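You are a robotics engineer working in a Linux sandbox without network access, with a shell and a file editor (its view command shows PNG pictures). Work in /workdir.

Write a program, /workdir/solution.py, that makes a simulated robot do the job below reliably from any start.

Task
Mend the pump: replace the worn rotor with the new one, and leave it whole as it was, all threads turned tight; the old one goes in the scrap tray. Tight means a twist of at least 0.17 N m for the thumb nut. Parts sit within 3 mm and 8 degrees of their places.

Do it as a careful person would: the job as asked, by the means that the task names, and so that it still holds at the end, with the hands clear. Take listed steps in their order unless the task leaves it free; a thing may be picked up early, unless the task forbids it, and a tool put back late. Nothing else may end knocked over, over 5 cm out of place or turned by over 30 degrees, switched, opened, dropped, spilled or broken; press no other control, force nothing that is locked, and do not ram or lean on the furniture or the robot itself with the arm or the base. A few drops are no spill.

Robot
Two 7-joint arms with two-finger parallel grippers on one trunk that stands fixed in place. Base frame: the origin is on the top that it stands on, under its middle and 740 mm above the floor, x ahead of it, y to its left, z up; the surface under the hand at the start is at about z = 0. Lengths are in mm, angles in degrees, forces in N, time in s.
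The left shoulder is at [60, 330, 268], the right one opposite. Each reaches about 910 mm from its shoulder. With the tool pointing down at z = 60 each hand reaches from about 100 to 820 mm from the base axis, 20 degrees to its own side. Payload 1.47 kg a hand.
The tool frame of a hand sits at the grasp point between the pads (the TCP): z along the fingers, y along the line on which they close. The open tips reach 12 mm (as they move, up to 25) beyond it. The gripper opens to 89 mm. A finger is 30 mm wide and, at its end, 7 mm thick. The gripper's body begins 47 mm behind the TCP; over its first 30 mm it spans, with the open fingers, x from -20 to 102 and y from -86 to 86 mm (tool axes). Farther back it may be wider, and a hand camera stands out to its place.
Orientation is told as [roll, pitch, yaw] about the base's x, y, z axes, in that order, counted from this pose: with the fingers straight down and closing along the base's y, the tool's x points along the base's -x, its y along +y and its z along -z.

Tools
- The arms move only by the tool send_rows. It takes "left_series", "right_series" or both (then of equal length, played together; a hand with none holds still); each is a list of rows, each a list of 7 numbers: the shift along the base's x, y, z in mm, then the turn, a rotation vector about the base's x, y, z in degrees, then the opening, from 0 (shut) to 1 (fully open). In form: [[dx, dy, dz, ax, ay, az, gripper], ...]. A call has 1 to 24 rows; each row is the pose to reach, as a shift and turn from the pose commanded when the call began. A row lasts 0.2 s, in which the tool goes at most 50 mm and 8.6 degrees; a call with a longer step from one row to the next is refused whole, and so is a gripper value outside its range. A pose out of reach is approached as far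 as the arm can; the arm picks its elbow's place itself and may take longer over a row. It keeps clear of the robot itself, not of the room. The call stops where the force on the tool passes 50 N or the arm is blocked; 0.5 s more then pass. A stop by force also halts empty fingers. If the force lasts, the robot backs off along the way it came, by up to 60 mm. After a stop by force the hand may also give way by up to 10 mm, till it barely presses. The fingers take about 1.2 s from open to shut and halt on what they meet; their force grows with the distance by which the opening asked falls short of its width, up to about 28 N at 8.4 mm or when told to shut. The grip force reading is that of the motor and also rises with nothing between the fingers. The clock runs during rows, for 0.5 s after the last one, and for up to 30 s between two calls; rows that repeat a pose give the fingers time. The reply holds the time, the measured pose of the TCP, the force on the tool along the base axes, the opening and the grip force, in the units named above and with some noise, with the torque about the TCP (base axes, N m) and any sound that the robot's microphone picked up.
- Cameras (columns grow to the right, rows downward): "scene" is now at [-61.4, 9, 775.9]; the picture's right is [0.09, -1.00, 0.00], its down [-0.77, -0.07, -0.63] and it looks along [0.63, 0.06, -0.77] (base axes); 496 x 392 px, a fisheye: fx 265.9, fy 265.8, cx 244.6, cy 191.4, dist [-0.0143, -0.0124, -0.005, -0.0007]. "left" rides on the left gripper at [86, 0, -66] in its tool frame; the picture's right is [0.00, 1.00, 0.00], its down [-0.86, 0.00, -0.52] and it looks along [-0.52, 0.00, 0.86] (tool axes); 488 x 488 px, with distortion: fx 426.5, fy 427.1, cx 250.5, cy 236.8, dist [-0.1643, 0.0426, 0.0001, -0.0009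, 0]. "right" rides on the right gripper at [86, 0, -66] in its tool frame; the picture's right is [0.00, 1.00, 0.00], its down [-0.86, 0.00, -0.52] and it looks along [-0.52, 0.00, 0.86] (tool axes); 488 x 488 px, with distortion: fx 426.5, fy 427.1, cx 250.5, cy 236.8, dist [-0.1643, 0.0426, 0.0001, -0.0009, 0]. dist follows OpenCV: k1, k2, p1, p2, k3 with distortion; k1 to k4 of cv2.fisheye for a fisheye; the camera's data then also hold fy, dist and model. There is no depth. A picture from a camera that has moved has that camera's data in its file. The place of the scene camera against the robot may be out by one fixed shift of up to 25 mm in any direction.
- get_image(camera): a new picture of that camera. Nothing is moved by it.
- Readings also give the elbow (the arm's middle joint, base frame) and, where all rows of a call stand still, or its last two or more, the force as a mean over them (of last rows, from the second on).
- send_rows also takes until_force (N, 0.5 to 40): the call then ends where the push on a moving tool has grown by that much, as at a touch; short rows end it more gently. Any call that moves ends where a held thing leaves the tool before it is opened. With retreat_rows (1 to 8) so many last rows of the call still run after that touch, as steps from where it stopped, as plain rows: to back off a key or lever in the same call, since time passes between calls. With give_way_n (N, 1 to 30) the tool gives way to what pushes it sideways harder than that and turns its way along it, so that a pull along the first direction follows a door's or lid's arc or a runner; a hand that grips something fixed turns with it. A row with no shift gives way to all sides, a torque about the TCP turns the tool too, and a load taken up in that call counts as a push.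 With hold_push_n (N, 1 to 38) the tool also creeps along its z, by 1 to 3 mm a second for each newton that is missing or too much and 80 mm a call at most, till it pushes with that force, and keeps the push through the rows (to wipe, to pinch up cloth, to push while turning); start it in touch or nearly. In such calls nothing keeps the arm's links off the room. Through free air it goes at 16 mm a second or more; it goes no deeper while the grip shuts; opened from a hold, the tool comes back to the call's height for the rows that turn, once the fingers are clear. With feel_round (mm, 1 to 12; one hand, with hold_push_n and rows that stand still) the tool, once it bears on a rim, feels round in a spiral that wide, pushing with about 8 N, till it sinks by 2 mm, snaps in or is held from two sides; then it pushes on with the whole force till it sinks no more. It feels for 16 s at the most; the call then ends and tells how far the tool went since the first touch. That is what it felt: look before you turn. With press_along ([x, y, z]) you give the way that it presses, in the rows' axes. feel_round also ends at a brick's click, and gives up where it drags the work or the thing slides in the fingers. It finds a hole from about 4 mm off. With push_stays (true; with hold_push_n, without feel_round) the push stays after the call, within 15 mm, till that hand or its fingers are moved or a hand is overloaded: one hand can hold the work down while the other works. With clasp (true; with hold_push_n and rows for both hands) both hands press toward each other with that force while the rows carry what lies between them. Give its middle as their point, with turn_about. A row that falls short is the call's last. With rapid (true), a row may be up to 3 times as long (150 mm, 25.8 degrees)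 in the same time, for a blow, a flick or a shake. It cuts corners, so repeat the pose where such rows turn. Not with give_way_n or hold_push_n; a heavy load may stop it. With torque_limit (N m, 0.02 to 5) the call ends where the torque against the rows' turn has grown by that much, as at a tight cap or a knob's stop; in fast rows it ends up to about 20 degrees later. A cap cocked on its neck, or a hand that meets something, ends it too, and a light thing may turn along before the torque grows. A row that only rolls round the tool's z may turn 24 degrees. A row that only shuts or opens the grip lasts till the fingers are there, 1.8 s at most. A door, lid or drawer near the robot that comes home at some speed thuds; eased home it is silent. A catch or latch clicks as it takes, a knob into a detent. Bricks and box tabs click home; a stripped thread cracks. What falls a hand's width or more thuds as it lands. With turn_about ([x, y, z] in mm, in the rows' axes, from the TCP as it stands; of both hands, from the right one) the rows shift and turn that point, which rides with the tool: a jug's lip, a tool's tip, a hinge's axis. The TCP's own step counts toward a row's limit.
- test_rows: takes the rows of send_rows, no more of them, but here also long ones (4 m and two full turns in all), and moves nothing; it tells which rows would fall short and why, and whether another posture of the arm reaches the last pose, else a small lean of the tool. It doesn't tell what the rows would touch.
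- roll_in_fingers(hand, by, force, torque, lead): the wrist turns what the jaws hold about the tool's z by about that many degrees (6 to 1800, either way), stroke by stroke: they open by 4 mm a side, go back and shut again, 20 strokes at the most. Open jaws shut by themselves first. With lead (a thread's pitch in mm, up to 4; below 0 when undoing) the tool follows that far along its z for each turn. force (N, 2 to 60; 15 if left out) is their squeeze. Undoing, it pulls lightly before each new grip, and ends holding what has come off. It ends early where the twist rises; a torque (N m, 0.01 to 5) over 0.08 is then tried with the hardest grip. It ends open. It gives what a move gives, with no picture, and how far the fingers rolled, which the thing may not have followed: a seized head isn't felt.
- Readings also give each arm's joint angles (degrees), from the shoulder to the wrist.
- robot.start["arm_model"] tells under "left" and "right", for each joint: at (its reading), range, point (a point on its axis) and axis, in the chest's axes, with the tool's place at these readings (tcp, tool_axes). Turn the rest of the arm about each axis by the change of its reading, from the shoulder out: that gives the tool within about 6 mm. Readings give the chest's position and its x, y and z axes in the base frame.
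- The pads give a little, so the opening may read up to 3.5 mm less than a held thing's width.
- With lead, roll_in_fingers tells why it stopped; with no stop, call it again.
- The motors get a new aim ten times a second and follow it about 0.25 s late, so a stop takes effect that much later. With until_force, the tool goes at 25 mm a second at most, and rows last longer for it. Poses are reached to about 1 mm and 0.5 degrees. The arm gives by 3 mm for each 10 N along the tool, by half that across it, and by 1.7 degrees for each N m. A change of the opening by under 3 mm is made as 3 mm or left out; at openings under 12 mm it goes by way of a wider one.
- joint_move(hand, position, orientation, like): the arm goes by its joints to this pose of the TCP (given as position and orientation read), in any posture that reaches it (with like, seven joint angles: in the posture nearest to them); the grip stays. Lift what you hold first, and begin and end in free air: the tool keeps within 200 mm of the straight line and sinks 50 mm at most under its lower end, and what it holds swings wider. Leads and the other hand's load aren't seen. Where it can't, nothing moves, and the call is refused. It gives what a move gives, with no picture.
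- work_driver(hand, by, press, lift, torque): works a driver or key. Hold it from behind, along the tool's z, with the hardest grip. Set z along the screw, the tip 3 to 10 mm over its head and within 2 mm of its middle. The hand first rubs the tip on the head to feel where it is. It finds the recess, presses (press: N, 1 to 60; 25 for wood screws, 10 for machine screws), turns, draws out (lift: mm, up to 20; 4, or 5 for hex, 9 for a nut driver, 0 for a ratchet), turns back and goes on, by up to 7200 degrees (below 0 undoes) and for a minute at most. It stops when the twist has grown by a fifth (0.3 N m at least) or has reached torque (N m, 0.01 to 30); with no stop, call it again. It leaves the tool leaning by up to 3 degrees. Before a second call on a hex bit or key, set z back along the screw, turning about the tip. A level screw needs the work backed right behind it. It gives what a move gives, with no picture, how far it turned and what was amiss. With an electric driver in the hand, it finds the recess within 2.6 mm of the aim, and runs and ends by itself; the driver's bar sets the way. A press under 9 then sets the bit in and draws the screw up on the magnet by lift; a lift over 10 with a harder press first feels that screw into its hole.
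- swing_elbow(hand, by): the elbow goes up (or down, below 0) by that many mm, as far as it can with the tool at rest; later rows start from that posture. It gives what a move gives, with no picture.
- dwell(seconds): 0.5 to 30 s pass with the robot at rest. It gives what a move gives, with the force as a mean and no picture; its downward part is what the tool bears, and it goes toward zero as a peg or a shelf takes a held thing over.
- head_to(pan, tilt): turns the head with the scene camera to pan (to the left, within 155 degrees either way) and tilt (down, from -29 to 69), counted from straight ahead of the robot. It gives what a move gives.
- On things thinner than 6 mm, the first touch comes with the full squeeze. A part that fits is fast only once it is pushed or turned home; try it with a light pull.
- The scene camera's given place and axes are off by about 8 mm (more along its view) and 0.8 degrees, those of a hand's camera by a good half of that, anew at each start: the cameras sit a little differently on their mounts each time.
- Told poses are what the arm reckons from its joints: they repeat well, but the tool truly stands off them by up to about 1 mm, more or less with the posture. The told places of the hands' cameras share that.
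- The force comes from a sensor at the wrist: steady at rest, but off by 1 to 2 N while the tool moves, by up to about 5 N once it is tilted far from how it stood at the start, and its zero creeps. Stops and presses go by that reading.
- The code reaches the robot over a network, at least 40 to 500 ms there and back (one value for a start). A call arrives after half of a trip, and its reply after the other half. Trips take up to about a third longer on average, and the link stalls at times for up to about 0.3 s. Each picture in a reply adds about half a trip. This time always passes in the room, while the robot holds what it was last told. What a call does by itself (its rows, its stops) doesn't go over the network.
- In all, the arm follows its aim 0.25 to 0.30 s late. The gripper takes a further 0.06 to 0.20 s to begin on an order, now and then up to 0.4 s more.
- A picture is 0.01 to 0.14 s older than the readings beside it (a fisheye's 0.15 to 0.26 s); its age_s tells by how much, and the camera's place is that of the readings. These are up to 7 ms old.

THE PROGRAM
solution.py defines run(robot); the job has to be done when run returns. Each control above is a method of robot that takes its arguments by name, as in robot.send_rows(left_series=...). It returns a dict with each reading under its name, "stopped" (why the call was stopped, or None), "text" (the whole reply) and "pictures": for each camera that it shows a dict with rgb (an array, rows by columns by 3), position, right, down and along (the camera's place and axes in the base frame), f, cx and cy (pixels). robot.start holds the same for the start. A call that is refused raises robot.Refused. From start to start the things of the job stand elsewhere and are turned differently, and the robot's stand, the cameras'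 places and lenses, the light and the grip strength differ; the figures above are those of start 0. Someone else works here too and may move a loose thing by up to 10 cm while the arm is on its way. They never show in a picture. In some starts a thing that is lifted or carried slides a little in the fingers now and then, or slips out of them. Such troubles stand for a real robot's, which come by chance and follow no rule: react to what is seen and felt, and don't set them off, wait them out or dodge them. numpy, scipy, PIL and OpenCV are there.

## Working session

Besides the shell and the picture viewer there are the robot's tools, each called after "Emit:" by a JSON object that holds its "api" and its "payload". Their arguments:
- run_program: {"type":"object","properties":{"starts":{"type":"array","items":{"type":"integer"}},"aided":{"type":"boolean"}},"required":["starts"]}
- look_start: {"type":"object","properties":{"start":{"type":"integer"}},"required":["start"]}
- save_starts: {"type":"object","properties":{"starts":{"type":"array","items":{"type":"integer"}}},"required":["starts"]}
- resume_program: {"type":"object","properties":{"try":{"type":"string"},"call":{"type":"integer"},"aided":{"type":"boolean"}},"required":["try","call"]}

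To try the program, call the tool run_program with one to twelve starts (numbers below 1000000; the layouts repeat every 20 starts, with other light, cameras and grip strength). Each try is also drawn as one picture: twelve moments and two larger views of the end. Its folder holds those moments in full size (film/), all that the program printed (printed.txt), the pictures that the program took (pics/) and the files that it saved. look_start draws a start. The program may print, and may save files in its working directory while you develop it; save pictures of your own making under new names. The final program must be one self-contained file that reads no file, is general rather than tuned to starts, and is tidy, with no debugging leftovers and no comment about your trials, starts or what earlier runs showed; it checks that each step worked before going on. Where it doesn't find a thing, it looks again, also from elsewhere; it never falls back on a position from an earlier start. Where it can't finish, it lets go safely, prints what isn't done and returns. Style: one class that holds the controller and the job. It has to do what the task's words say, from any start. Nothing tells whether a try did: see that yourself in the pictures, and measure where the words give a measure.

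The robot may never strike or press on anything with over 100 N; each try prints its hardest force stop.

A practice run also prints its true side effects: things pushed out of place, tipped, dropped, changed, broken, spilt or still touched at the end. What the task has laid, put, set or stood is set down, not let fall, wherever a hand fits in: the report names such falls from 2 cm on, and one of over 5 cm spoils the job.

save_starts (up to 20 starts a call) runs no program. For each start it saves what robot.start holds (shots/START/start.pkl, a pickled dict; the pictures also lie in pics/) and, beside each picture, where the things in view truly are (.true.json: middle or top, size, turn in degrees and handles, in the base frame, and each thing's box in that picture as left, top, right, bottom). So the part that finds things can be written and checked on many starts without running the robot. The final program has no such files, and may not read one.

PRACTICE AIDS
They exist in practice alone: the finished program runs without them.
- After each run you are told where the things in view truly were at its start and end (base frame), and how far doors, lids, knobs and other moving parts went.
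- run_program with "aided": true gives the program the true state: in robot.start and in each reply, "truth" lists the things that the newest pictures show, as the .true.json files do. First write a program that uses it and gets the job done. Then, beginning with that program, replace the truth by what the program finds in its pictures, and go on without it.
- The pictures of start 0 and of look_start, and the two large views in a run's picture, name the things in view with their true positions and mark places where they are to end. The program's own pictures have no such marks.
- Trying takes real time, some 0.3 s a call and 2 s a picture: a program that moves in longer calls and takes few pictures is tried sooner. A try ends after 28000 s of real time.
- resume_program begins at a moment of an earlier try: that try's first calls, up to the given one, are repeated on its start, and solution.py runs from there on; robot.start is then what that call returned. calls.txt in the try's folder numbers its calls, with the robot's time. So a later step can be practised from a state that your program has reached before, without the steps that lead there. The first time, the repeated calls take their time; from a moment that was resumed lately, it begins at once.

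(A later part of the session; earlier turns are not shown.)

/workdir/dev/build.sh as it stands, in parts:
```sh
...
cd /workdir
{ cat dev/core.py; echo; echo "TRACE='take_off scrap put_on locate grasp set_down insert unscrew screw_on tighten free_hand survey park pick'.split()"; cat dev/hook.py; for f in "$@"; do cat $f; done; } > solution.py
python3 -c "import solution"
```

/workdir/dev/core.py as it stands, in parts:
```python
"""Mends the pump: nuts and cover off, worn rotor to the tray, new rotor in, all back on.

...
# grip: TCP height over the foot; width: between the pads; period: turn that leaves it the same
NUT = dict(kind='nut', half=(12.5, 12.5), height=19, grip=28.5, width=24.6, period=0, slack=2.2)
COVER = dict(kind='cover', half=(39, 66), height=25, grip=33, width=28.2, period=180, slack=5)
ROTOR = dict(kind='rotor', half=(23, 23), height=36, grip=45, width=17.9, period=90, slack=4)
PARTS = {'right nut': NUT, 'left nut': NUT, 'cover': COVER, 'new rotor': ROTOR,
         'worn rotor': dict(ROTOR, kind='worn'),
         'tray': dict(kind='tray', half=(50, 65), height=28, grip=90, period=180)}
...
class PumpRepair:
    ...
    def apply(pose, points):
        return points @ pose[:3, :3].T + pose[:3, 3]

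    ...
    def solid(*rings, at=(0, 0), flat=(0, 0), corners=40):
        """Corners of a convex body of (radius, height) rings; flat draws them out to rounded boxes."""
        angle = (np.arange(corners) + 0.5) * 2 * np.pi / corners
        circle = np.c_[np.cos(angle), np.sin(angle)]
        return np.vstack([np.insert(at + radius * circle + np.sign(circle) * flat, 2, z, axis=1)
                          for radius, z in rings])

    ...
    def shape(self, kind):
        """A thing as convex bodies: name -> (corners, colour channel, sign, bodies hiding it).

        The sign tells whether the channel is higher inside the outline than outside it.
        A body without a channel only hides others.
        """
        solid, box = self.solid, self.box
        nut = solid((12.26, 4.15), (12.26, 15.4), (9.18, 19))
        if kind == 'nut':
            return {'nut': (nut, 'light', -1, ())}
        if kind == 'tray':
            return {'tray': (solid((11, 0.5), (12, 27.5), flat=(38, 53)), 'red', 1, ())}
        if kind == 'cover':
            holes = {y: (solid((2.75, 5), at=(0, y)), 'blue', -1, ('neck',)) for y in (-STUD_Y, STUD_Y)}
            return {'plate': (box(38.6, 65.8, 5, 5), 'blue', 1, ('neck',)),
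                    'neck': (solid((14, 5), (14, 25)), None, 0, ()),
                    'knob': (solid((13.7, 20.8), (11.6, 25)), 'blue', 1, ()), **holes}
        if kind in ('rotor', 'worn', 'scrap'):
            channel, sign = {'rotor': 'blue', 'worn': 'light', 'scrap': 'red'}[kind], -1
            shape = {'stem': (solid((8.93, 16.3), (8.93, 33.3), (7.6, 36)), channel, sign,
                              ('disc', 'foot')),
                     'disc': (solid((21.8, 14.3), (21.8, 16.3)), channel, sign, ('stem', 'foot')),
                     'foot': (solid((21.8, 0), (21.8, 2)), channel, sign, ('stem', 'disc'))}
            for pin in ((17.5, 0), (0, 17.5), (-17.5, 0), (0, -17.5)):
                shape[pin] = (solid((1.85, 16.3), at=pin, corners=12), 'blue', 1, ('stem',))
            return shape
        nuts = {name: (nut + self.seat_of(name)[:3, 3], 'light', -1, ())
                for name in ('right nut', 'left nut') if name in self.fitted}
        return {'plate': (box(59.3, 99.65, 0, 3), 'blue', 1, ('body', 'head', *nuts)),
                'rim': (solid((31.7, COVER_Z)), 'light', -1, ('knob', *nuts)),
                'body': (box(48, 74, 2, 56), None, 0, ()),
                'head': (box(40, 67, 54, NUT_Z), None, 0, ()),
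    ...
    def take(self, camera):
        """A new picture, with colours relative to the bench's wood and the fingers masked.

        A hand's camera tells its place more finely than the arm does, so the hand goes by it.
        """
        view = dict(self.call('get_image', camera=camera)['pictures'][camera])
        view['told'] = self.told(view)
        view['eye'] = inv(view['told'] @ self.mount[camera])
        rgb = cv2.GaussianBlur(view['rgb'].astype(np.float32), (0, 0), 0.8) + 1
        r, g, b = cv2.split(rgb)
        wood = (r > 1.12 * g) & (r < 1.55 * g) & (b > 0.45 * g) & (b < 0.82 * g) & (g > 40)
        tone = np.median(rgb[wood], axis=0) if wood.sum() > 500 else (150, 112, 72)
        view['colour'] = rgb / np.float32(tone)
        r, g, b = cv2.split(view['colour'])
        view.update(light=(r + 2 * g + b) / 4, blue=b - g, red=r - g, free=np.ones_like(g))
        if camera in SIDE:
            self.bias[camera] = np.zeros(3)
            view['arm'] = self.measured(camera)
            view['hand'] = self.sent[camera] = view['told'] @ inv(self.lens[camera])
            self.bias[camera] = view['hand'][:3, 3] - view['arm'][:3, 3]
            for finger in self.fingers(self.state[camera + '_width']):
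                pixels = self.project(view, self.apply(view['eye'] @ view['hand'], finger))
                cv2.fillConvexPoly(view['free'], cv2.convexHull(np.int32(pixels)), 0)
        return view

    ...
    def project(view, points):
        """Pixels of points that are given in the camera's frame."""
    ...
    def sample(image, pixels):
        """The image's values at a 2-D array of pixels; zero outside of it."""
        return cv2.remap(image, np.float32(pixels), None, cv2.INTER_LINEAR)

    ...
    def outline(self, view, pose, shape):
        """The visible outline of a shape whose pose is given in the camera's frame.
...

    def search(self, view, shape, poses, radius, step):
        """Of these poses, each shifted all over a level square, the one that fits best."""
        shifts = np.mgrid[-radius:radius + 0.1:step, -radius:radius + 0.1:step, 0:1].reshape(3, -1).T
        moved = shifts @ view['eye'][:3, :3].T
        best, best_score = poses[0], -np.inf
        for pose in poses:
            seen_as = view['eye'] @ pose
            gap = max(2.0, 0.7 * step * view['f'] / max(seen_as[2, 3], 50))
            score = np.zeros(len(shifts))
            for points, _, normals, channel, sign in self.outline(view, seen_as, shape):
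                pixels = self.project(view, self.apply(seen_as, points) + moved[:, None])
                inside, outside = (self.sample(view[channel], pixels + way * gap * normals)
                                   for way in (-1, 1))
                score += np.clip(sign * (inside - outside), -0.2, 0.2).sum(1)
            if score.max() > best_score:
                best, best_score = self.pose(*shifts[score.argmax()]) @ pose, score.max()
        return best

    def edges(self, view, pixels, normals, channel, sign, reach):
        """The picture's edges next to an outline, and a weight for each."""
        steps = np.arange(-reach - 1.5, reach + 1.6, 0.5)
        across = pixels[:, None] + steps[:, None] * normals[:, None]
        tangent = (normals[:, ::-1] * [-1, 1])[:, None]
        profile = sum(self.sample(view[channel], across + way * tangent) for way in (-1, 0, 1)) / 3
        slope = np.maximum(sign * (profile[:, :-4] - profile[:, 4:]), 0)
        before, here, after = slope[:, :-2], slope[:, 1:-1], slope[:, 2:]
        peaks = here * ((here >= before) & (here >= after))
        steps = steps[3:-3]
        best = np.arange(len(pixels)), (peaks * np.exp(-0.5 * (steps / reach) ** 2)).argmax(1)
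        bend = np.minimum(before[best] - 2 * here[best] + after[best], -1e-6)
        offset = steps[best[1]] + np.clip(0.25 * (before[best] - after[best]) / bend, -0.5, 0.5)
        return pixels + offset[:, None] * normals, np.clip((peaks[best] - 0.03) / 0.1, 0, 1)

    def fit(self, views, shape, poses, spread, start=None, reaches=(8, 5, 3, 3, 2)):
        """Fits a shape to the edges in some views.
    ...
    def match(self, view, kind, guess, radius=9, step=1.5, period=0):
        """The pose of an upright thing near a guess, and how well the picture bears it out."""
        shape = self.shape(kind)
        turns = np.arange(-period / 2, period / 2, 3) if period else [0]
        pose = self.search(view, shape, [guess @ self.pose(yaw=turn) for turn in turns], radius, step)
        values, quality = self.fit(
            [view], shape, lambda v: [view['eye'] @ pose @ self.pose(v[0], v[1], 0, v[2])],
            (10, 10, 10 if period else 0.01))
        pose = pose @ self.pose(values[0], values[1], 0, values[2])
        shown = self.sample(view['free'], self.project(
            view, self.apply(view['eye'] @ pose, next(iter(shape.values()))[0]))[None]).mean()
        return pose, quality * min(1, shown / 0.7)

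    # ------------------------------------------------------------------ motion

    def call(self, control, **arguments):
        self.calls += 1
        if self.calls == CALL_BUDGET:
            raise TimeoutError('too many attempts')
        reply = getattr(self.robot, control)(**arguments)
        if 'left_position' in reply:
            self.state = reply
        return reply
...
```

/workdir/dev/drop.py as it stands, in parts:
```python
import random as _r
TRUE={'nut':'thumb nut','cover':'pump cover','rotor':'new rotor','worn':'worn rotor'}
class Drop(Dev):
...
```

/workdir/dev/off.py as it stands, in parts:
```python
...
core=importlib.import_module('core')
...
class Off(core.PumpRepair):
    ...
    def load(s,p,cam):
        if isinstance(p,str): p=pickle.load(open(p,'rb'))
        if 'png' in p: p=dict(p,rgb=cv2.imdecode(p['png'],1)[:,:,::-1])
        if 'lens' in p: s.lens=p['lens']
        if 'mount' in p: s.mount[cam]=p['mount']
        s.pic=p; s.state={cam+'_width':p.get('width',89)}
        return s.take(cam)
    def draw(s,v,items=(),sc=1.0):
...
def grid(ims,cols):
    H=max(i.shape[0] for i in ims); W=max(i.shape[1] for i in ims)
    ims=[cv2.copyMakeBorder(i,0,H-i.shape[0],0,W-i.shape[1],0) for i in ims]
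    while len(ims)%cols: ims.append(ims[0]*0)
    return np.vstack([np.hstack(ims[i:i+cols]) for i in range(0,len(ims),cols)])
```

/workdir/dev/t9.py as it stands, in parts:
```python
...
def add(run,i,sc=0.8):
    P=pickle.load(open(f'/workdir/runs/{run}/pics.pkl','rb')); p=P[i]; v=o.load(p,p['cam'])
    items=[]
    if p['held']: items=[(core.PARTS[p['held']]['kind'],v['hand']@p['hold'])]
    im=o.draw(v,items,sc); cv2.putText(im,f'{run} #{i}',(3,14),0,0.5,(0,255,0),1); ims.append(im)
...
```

View /workdir/dev/a.png

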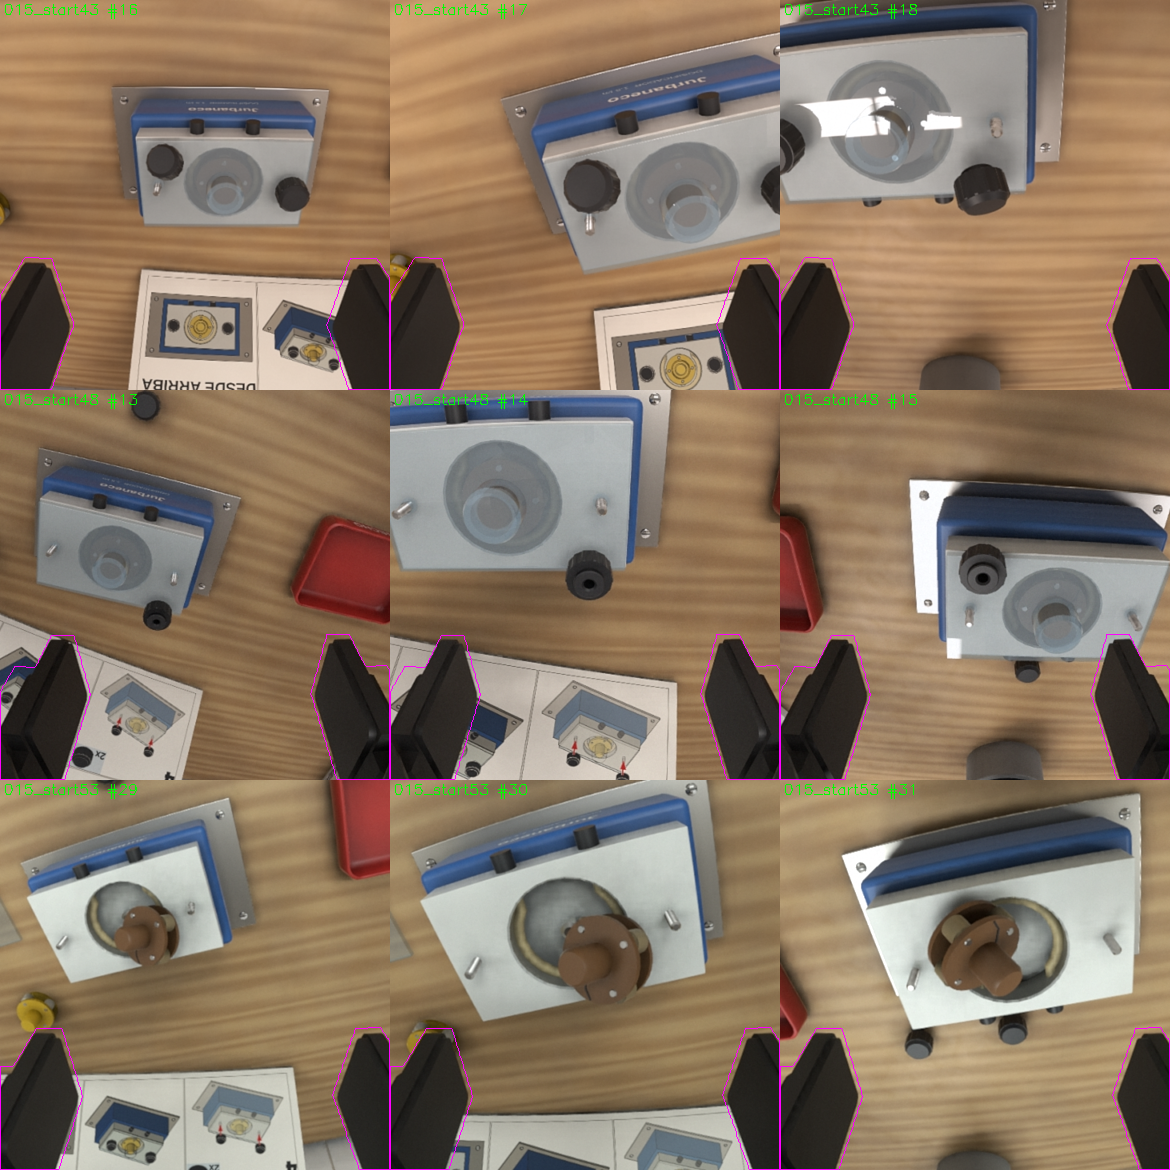

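```bash
cd /workdir; python3 - <<'EOF'
import re
s=open('dev/core.py').read()
def rep(a,b,n=1):
    global s
    assert s.count(a)>=1,a
    assert n!=1 or s.count(a)==1,(a,s.count(a))
    s=s.replace(a,b)
rep("""            return {'nut': (nut, 'light', -1, ())}
""","""            return {'nut': (nut, 'light', -1, ('collar',)),
                    'collar': (solid((7.3, 0), (7.3, 4.15)), 'light', -1, ('nut',))}
""")
rep("""        if kind in ('rotor', 'worn', 'scrap'):
            channel, sign = {'rotor': 'blue', 'worn': 'light', 'scrap': 'red'}[kind], -1
            shape = {'stem': (solid((8.93, 16.3), (8.93, 33.3), (7.6, 36)), channel, sign,
                              ('disc', 'foot')),
                     'disc': (solid((21.8, 14.3), (21.8, 16.3)), channel, sign, ('stem', 'foot')),
                     'foot': (solid((21.8, 0), (21.8, 2)), channel, sign, ('stem', 'disc'))}
""","""        if kind in ('rotor', 'worn'):
            channel = 'blue' if kind == 'rotor' else 'peak'
            shape = {'stem': (solid((8.93, 16.3), (8.93, 33.3), (7.6, 36)), channel, -1, ('disc', 'foot')),
                     'disc': (solid((21.8, 14.3), (21.8, 16.3)), channel, -1, ('stem', 'foot')),
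                     'foot': (solid((21.8, 0), (21.8, 2)), channel, -1, ('stem', 'disc'))}
""")
rep("""        view.update(light=(r + 2 * g + b) / 4, blue=b - g, red=r - g, free=np.ones_like(g))
""","""        view.update(light=(r + 2 * g + b) / 4, peak=view['colour'].max(2), blue=b - g, red=r - g,
                    free=np.ones_like(g))
""")
a=s.index("    def search(self, view, shape"); b=s.index("    def edges(self")
s=s[:a]+'''    def search(self, views, shape, poses, radius, step):
        """These poses, each shifted within a level square to where it fits best; the best first."""
        shifts = np.mgrid[-radius:radius + 0.1:step, -radius:radius + 0.1:step, 0:1].reshape(3, -1).T
        found = []
        for pose in poses:
            score = np.zeros(len(shifts))
            for view in views:
                seen_as, moved = view['eye'] @ pose, shifts @ view['eye'][:3, :3].T
                gap = max(2.0, 0.7 * step * view['f'] / max(seen_as[2, 3], 50))
                for points, _, normals, channel, sign in self.outline(view, seen_as, shape):
                    pixels = self.project(view, self.apply(seen_as, points) + moved[:, None])
                    inside, outside = (self.sample(view[channel], pixels + way * gap * normals)
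                                       for way in (-1, 1))
                    score += (np.clip(sign * (inside - outside), -0.2, 0.2)
                              * self.sample(view['free'], pixels)).sum(1)
            found.append((score.max(), self.pose(*shifts[score.argmax()]) @ pose))
        return [pose for _, pose in sorted(found, key=lambda item: -item[0])]

'''+s[b:]
rep("""        pose = self.search(view, shape, [guess @ self.pose(yaw=turn) for turn in turns], radius, step)
""","""        pose = self.search([view], shape, [guess @ self.pose(yaw=turn) for turn in turns], radius, step)[0]
""")
rep("""    # ------------------------------------------------------------------ motion
""",'''    def examine(self, views, name, xy, levels, radius):
        """The pose of a part that may lie in any way near a place, and how well it is borne out."""
        part = PARTS[name]
        shape, middle = self.shape(part['kind']), self.pose(z=part['height'] / 2)
        corners = np.vstack([body[0] for body in shape.values()])
        attitudes = [self.pose(yaw=azimuth, pitch=tilt) @ self.pose(yaw=spin - azimuth) @ inv(middle)
                     for tilt in part['tilts'] for azimuth in range(0, 360, 30 if tilt % 180 else 360)
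                     for spin in range(0, 180, 12 if part is COVER else 180)]
        poses = [self.pose(*xy, level - self.apply(attitude, corners)[:, 2].min()) @ attitude
                 for attitude in attitudes for level in levels]
        found = []
        for pose in self.search(views, shape, poses, radius, 4 if part is COVER else 3)[:12]:
            def placed(values):
                return pose @ middle @ self.pose(*values) @ inv(middle)

            values, quality = self.fit(views, shape, lambda v: [view['eye'] @ placed(v) for view in views],
                                       (5, 5, 5, 10 if part['period'] else 0.01, 10, 10),
                                       reaches=(14, 10, 8, 5, 3, 3, 2))
            found.append((placed(values), quality))
        return max(found, key=lambda item: item[1])

    # ------------------------------------------------------------------ motion
''')
rep("period=0, slack=2.2)","period=0, slack=2.2,\n           tilts=(0, 40, 90))")
rep("period=180, slack=5)","period=180, slack=5,\n             tilts=(0, 12, 40))")
rep("period=90, slack=4)","period=90, slack=4,\n             tilts=(0, 20, 40, 90, 127, 180))")
open('dev/core.py','w').write(s)
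EOF
cat > dev/t11.py <<'EOF'
from off import *
import time,re
TRUE={'nut':'thumb nut','cover':'pump cover','rotor':'new rotor','worn':'worn rotor'}
o=Off(); ims=[]
cases=[]
for f in sorted(glob.glob('/workdir/runs/015_*/printed.txt')):
    for l in open(f):
        m=re.match(r'LANDED (.*) from .* at \[(.*)\] foot \[(.*),.*\] tilt (\d+) yaw .* pic (\d+)',l)
        if m and (int(m[4])>3 or float(m[3])>1): cases.append((f.split('/')[3],m[1],[float(x) for x in m[2].split()],int(m[4]),int(m[5])))
sel=[int(a) for a in sys.argv[1:]] or range(len(cases))
for k in sel:
    run,name,at,tilt,i=cases[k]
    P=pickle.load(open(f'/workdir/runs/{run}/pics.pkl','rb'))
    if len(P)<i+3: continue
    views=[o.load(p,p['cam']) for p in P[i+1:i+3]]; pump=P[i]['pump']['right'][:2,3]
    xy=pump+at[:2]; t=time.time()
    if at[2]>50: pose,q=o.examine(views,name,pump,(62,68,74,80,86),72)
    else: pose,q=o.examine(views,name,xy+[5,-4],(2,),15)
    mid=o.apply(pose,np.array([0,0,core.PARTS[name]['height']/2]))
    print(k,run,name,'true',at,tilt,'err',mid-[*xy,at[2]],'tilt %.0f q %.2f t %.1f'%(np.degrees(np.arccos(pose[2,2])),q,time.time()-t),flush=True)
    for v in views:
        im=o.draw(v,[(core.PARTS[name]['kind'],pose)],1.0); c=o.project(v,o.apply(v['eye'],np.array([*xy,at[2]]))); r=200 if name=='cover' else 90
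        im=cv2.resize(cv2.getRectSubPix(im,(2*r,2*r),tuple(map(float,c))),(190,190),interpolation=cv2.INTER_AREA); cv2.putText(im,str(k),(3,14),0,0.5,(0,255,0),1); ims.append(im)
cv2.imwrite('/workdir/dev/a.png',grid(ims,6))
EOF
cd dev; python3 t11.py
```

```text
0 015_start43 right nut true [0.0, -52.0, 93.0] 0 err [0.07 0.07 0.04] tilt 1 q 0.99 t 3.2
1 015_start43 right nut true [-27.0, -44.0, 91.0] 39 err [-0.69  0.29 -0.62] tilt 37 q 0.98 t 2.9
2 015_start44 right nut true [-101.0, -92.0, 13.0] 90 err [0.08 1.18 0.54] tilt 91 q 0.92 t 0.3
3 015_start45 left nut true [0.0, 52.0, 93.0] 0 err [ 0.06 -0.04  0.29] tilt 0 q 1.00 t 2.7
4 015_start45 cover true [101.0, -61.0, 20.0] 11 err [ 0.45  0.46 -0.02] tilt 10 q 0.71 t 2.3
5 015_start45 cover true [68.0, -223.0, 22.0] 9 err [ 0.4  -0.55  0.21] tilt 8 q 0.86 t 2.3
6 015_start45 worn rotor true [-11.0, 242.0, 22.0] 0 err [-0.94 -0.67  0.02] tilt 0 q 0.72 t 1.0
7 015_start46 left nut true [-238.0, 22.0, 13.0] 90 err [ 0.5   0.83 -2.2 ] tilt 92 q 0.69 t 0.3
8 015_start47 right nut true [-218.0, 345.0, 13.0] 90 err [ 0.29 -1.27 -0.07] tilt 92 q 0.85 t 0.3
9 015_start48 left nut true [35.0, 47.0, 89.0] 180 err [ 1.4  -0.94 -1.71] tilt 1 q 1.00 t 2.9
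11 015_start50 right nut true [-125.0, 23.0, 13.0] 90 err [ 0.03 -0.01  0.05] tilt 90 q 0.93 t 0.2
12 015_start51 new rotor true [-216.0, 98.0, 17.0] 126 err [ 3.76 18.78  0.99] tilt 87 q 0.14 t 1.1
13 015_start52 left nut true [-3.0, 27.0, 89.0] 0 err [-0.97 -0.34 -0.64] tilt 1 q 1.00 t 3.0
14 015_start53 worn rotor true [8.0, 12.0, 89.0] 39 err [ 0.41 -0.53  0.19] tilt 39 q 0.81 t 19.8
15 015_start54 right nut true [-854.0, 253.0, -727.0] 90 err [-10.  -19.  738.5] tilt 0 q 0.00 t 0.1
```

View /workdir/dev/a.png

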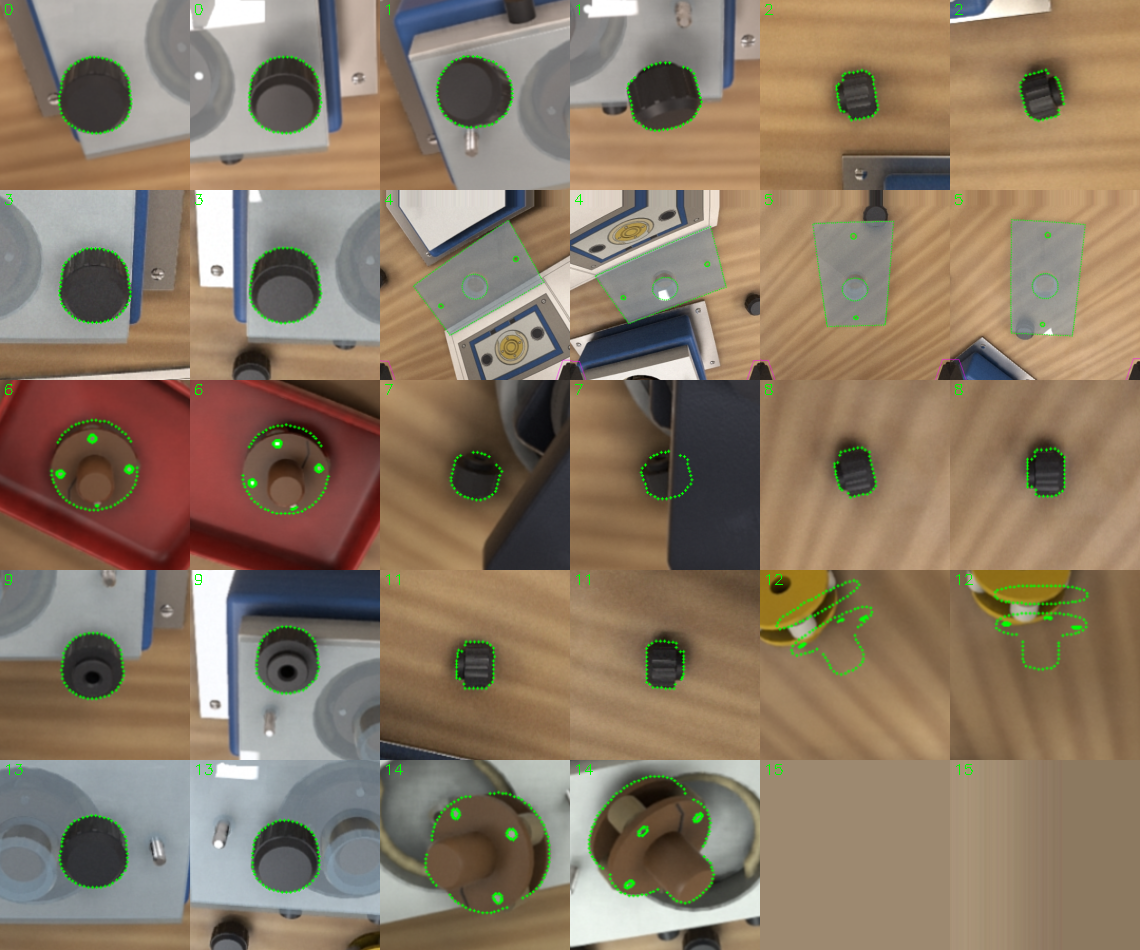

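```bash
cd /workdir; for a in "51 new.rotor 32" "44 thumb.nut 15" "47 thumb.nut 15" "50 thumb.nut 15" "46 thumb.nut 16" "49 thumb.nut 13"; do set -- $a; echo "-- $1"; for k in 0 1 2 3; do grep "PIC $(($3+k)) " runs/015_start$1/log.txt | python3 -c "
import sys,re
for l in sys.stdin: print(l.split()[1], re.findall(r'$2 \[[^]]*\] y\S+ t\d+',l))"; done; done
```

```text
-- 51
470.2 ['new rotor [93 98 -18] y-168 t126']
475.2 ['new rotor [93 139 -16] y-18 t126']
477.4 ['new rotor [93 139 -16] y-18 t126']
-- 44
171.6 ['thumb nut [360 2 79] y-90 t0', 'thumb nut [259 -141 -4] y-169 t90']
173.2 ['thumb nut [360 2 79] y-90 t0', 'thumb nut [259 -141 -4] y-169 t90']
179.8 ['thumb nut [360 2 79] y-90 t0', 'thumb nut [259 -141 -4] y-169 t90']
186.8 ['thumb nut [360 2 79] y-90 t0', 'thumb nut [259 -141 -4] y-169 t90']
-- 47
175.5 ['thumb nut [360 152 79] y-90 t0', 'thumb nut [142 444 -4] y-62 t90']
185.4 ['thumb nut [360 152 79] y-90 t0', 'thumb nut [142 444 -4] y-62 t90']
187.2 ['thumb nut [360 152 79] y-90 t0', 'thumb nut [142 444 -4] y-62 t90']
-- 50
174.7 ['thumb nut [360 52 79] y-90 t0', 'thumb nut [235 23 -5] y-168 t90']
176.5 ['thumb nut [360 52 79] y-90 t0', 'thumb nut [235 23 -5] y-168 t90']
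182.4 ['thumb nut [360 52 79] y-90 t0', 'thumb nut [235 23 -5] y-168 t90']
190.7 ['thumb nut [360 52 79] y-90 t0', 'thumb nut [235 23 -5] y-168 t90']
-- 46
255.2 ['thumb nut [72 -27 -1] y-72 t90', 'thumb nut [191 -55 0] y163 t0']
258.0 ['thumb nut [72 -27 -1] y-72 t90', 'thumb nut [191 -55 0] y163 t0']
259.9 ['thumb nut [72 -27 -1] y-72 t90', 'thumb nut [191 -55 0] y163 t0']
-- 49
227.0 ['thumb nut [3 276 -2] y-57 t90', 'thumb nut [191 30 0] y81 t0']
```

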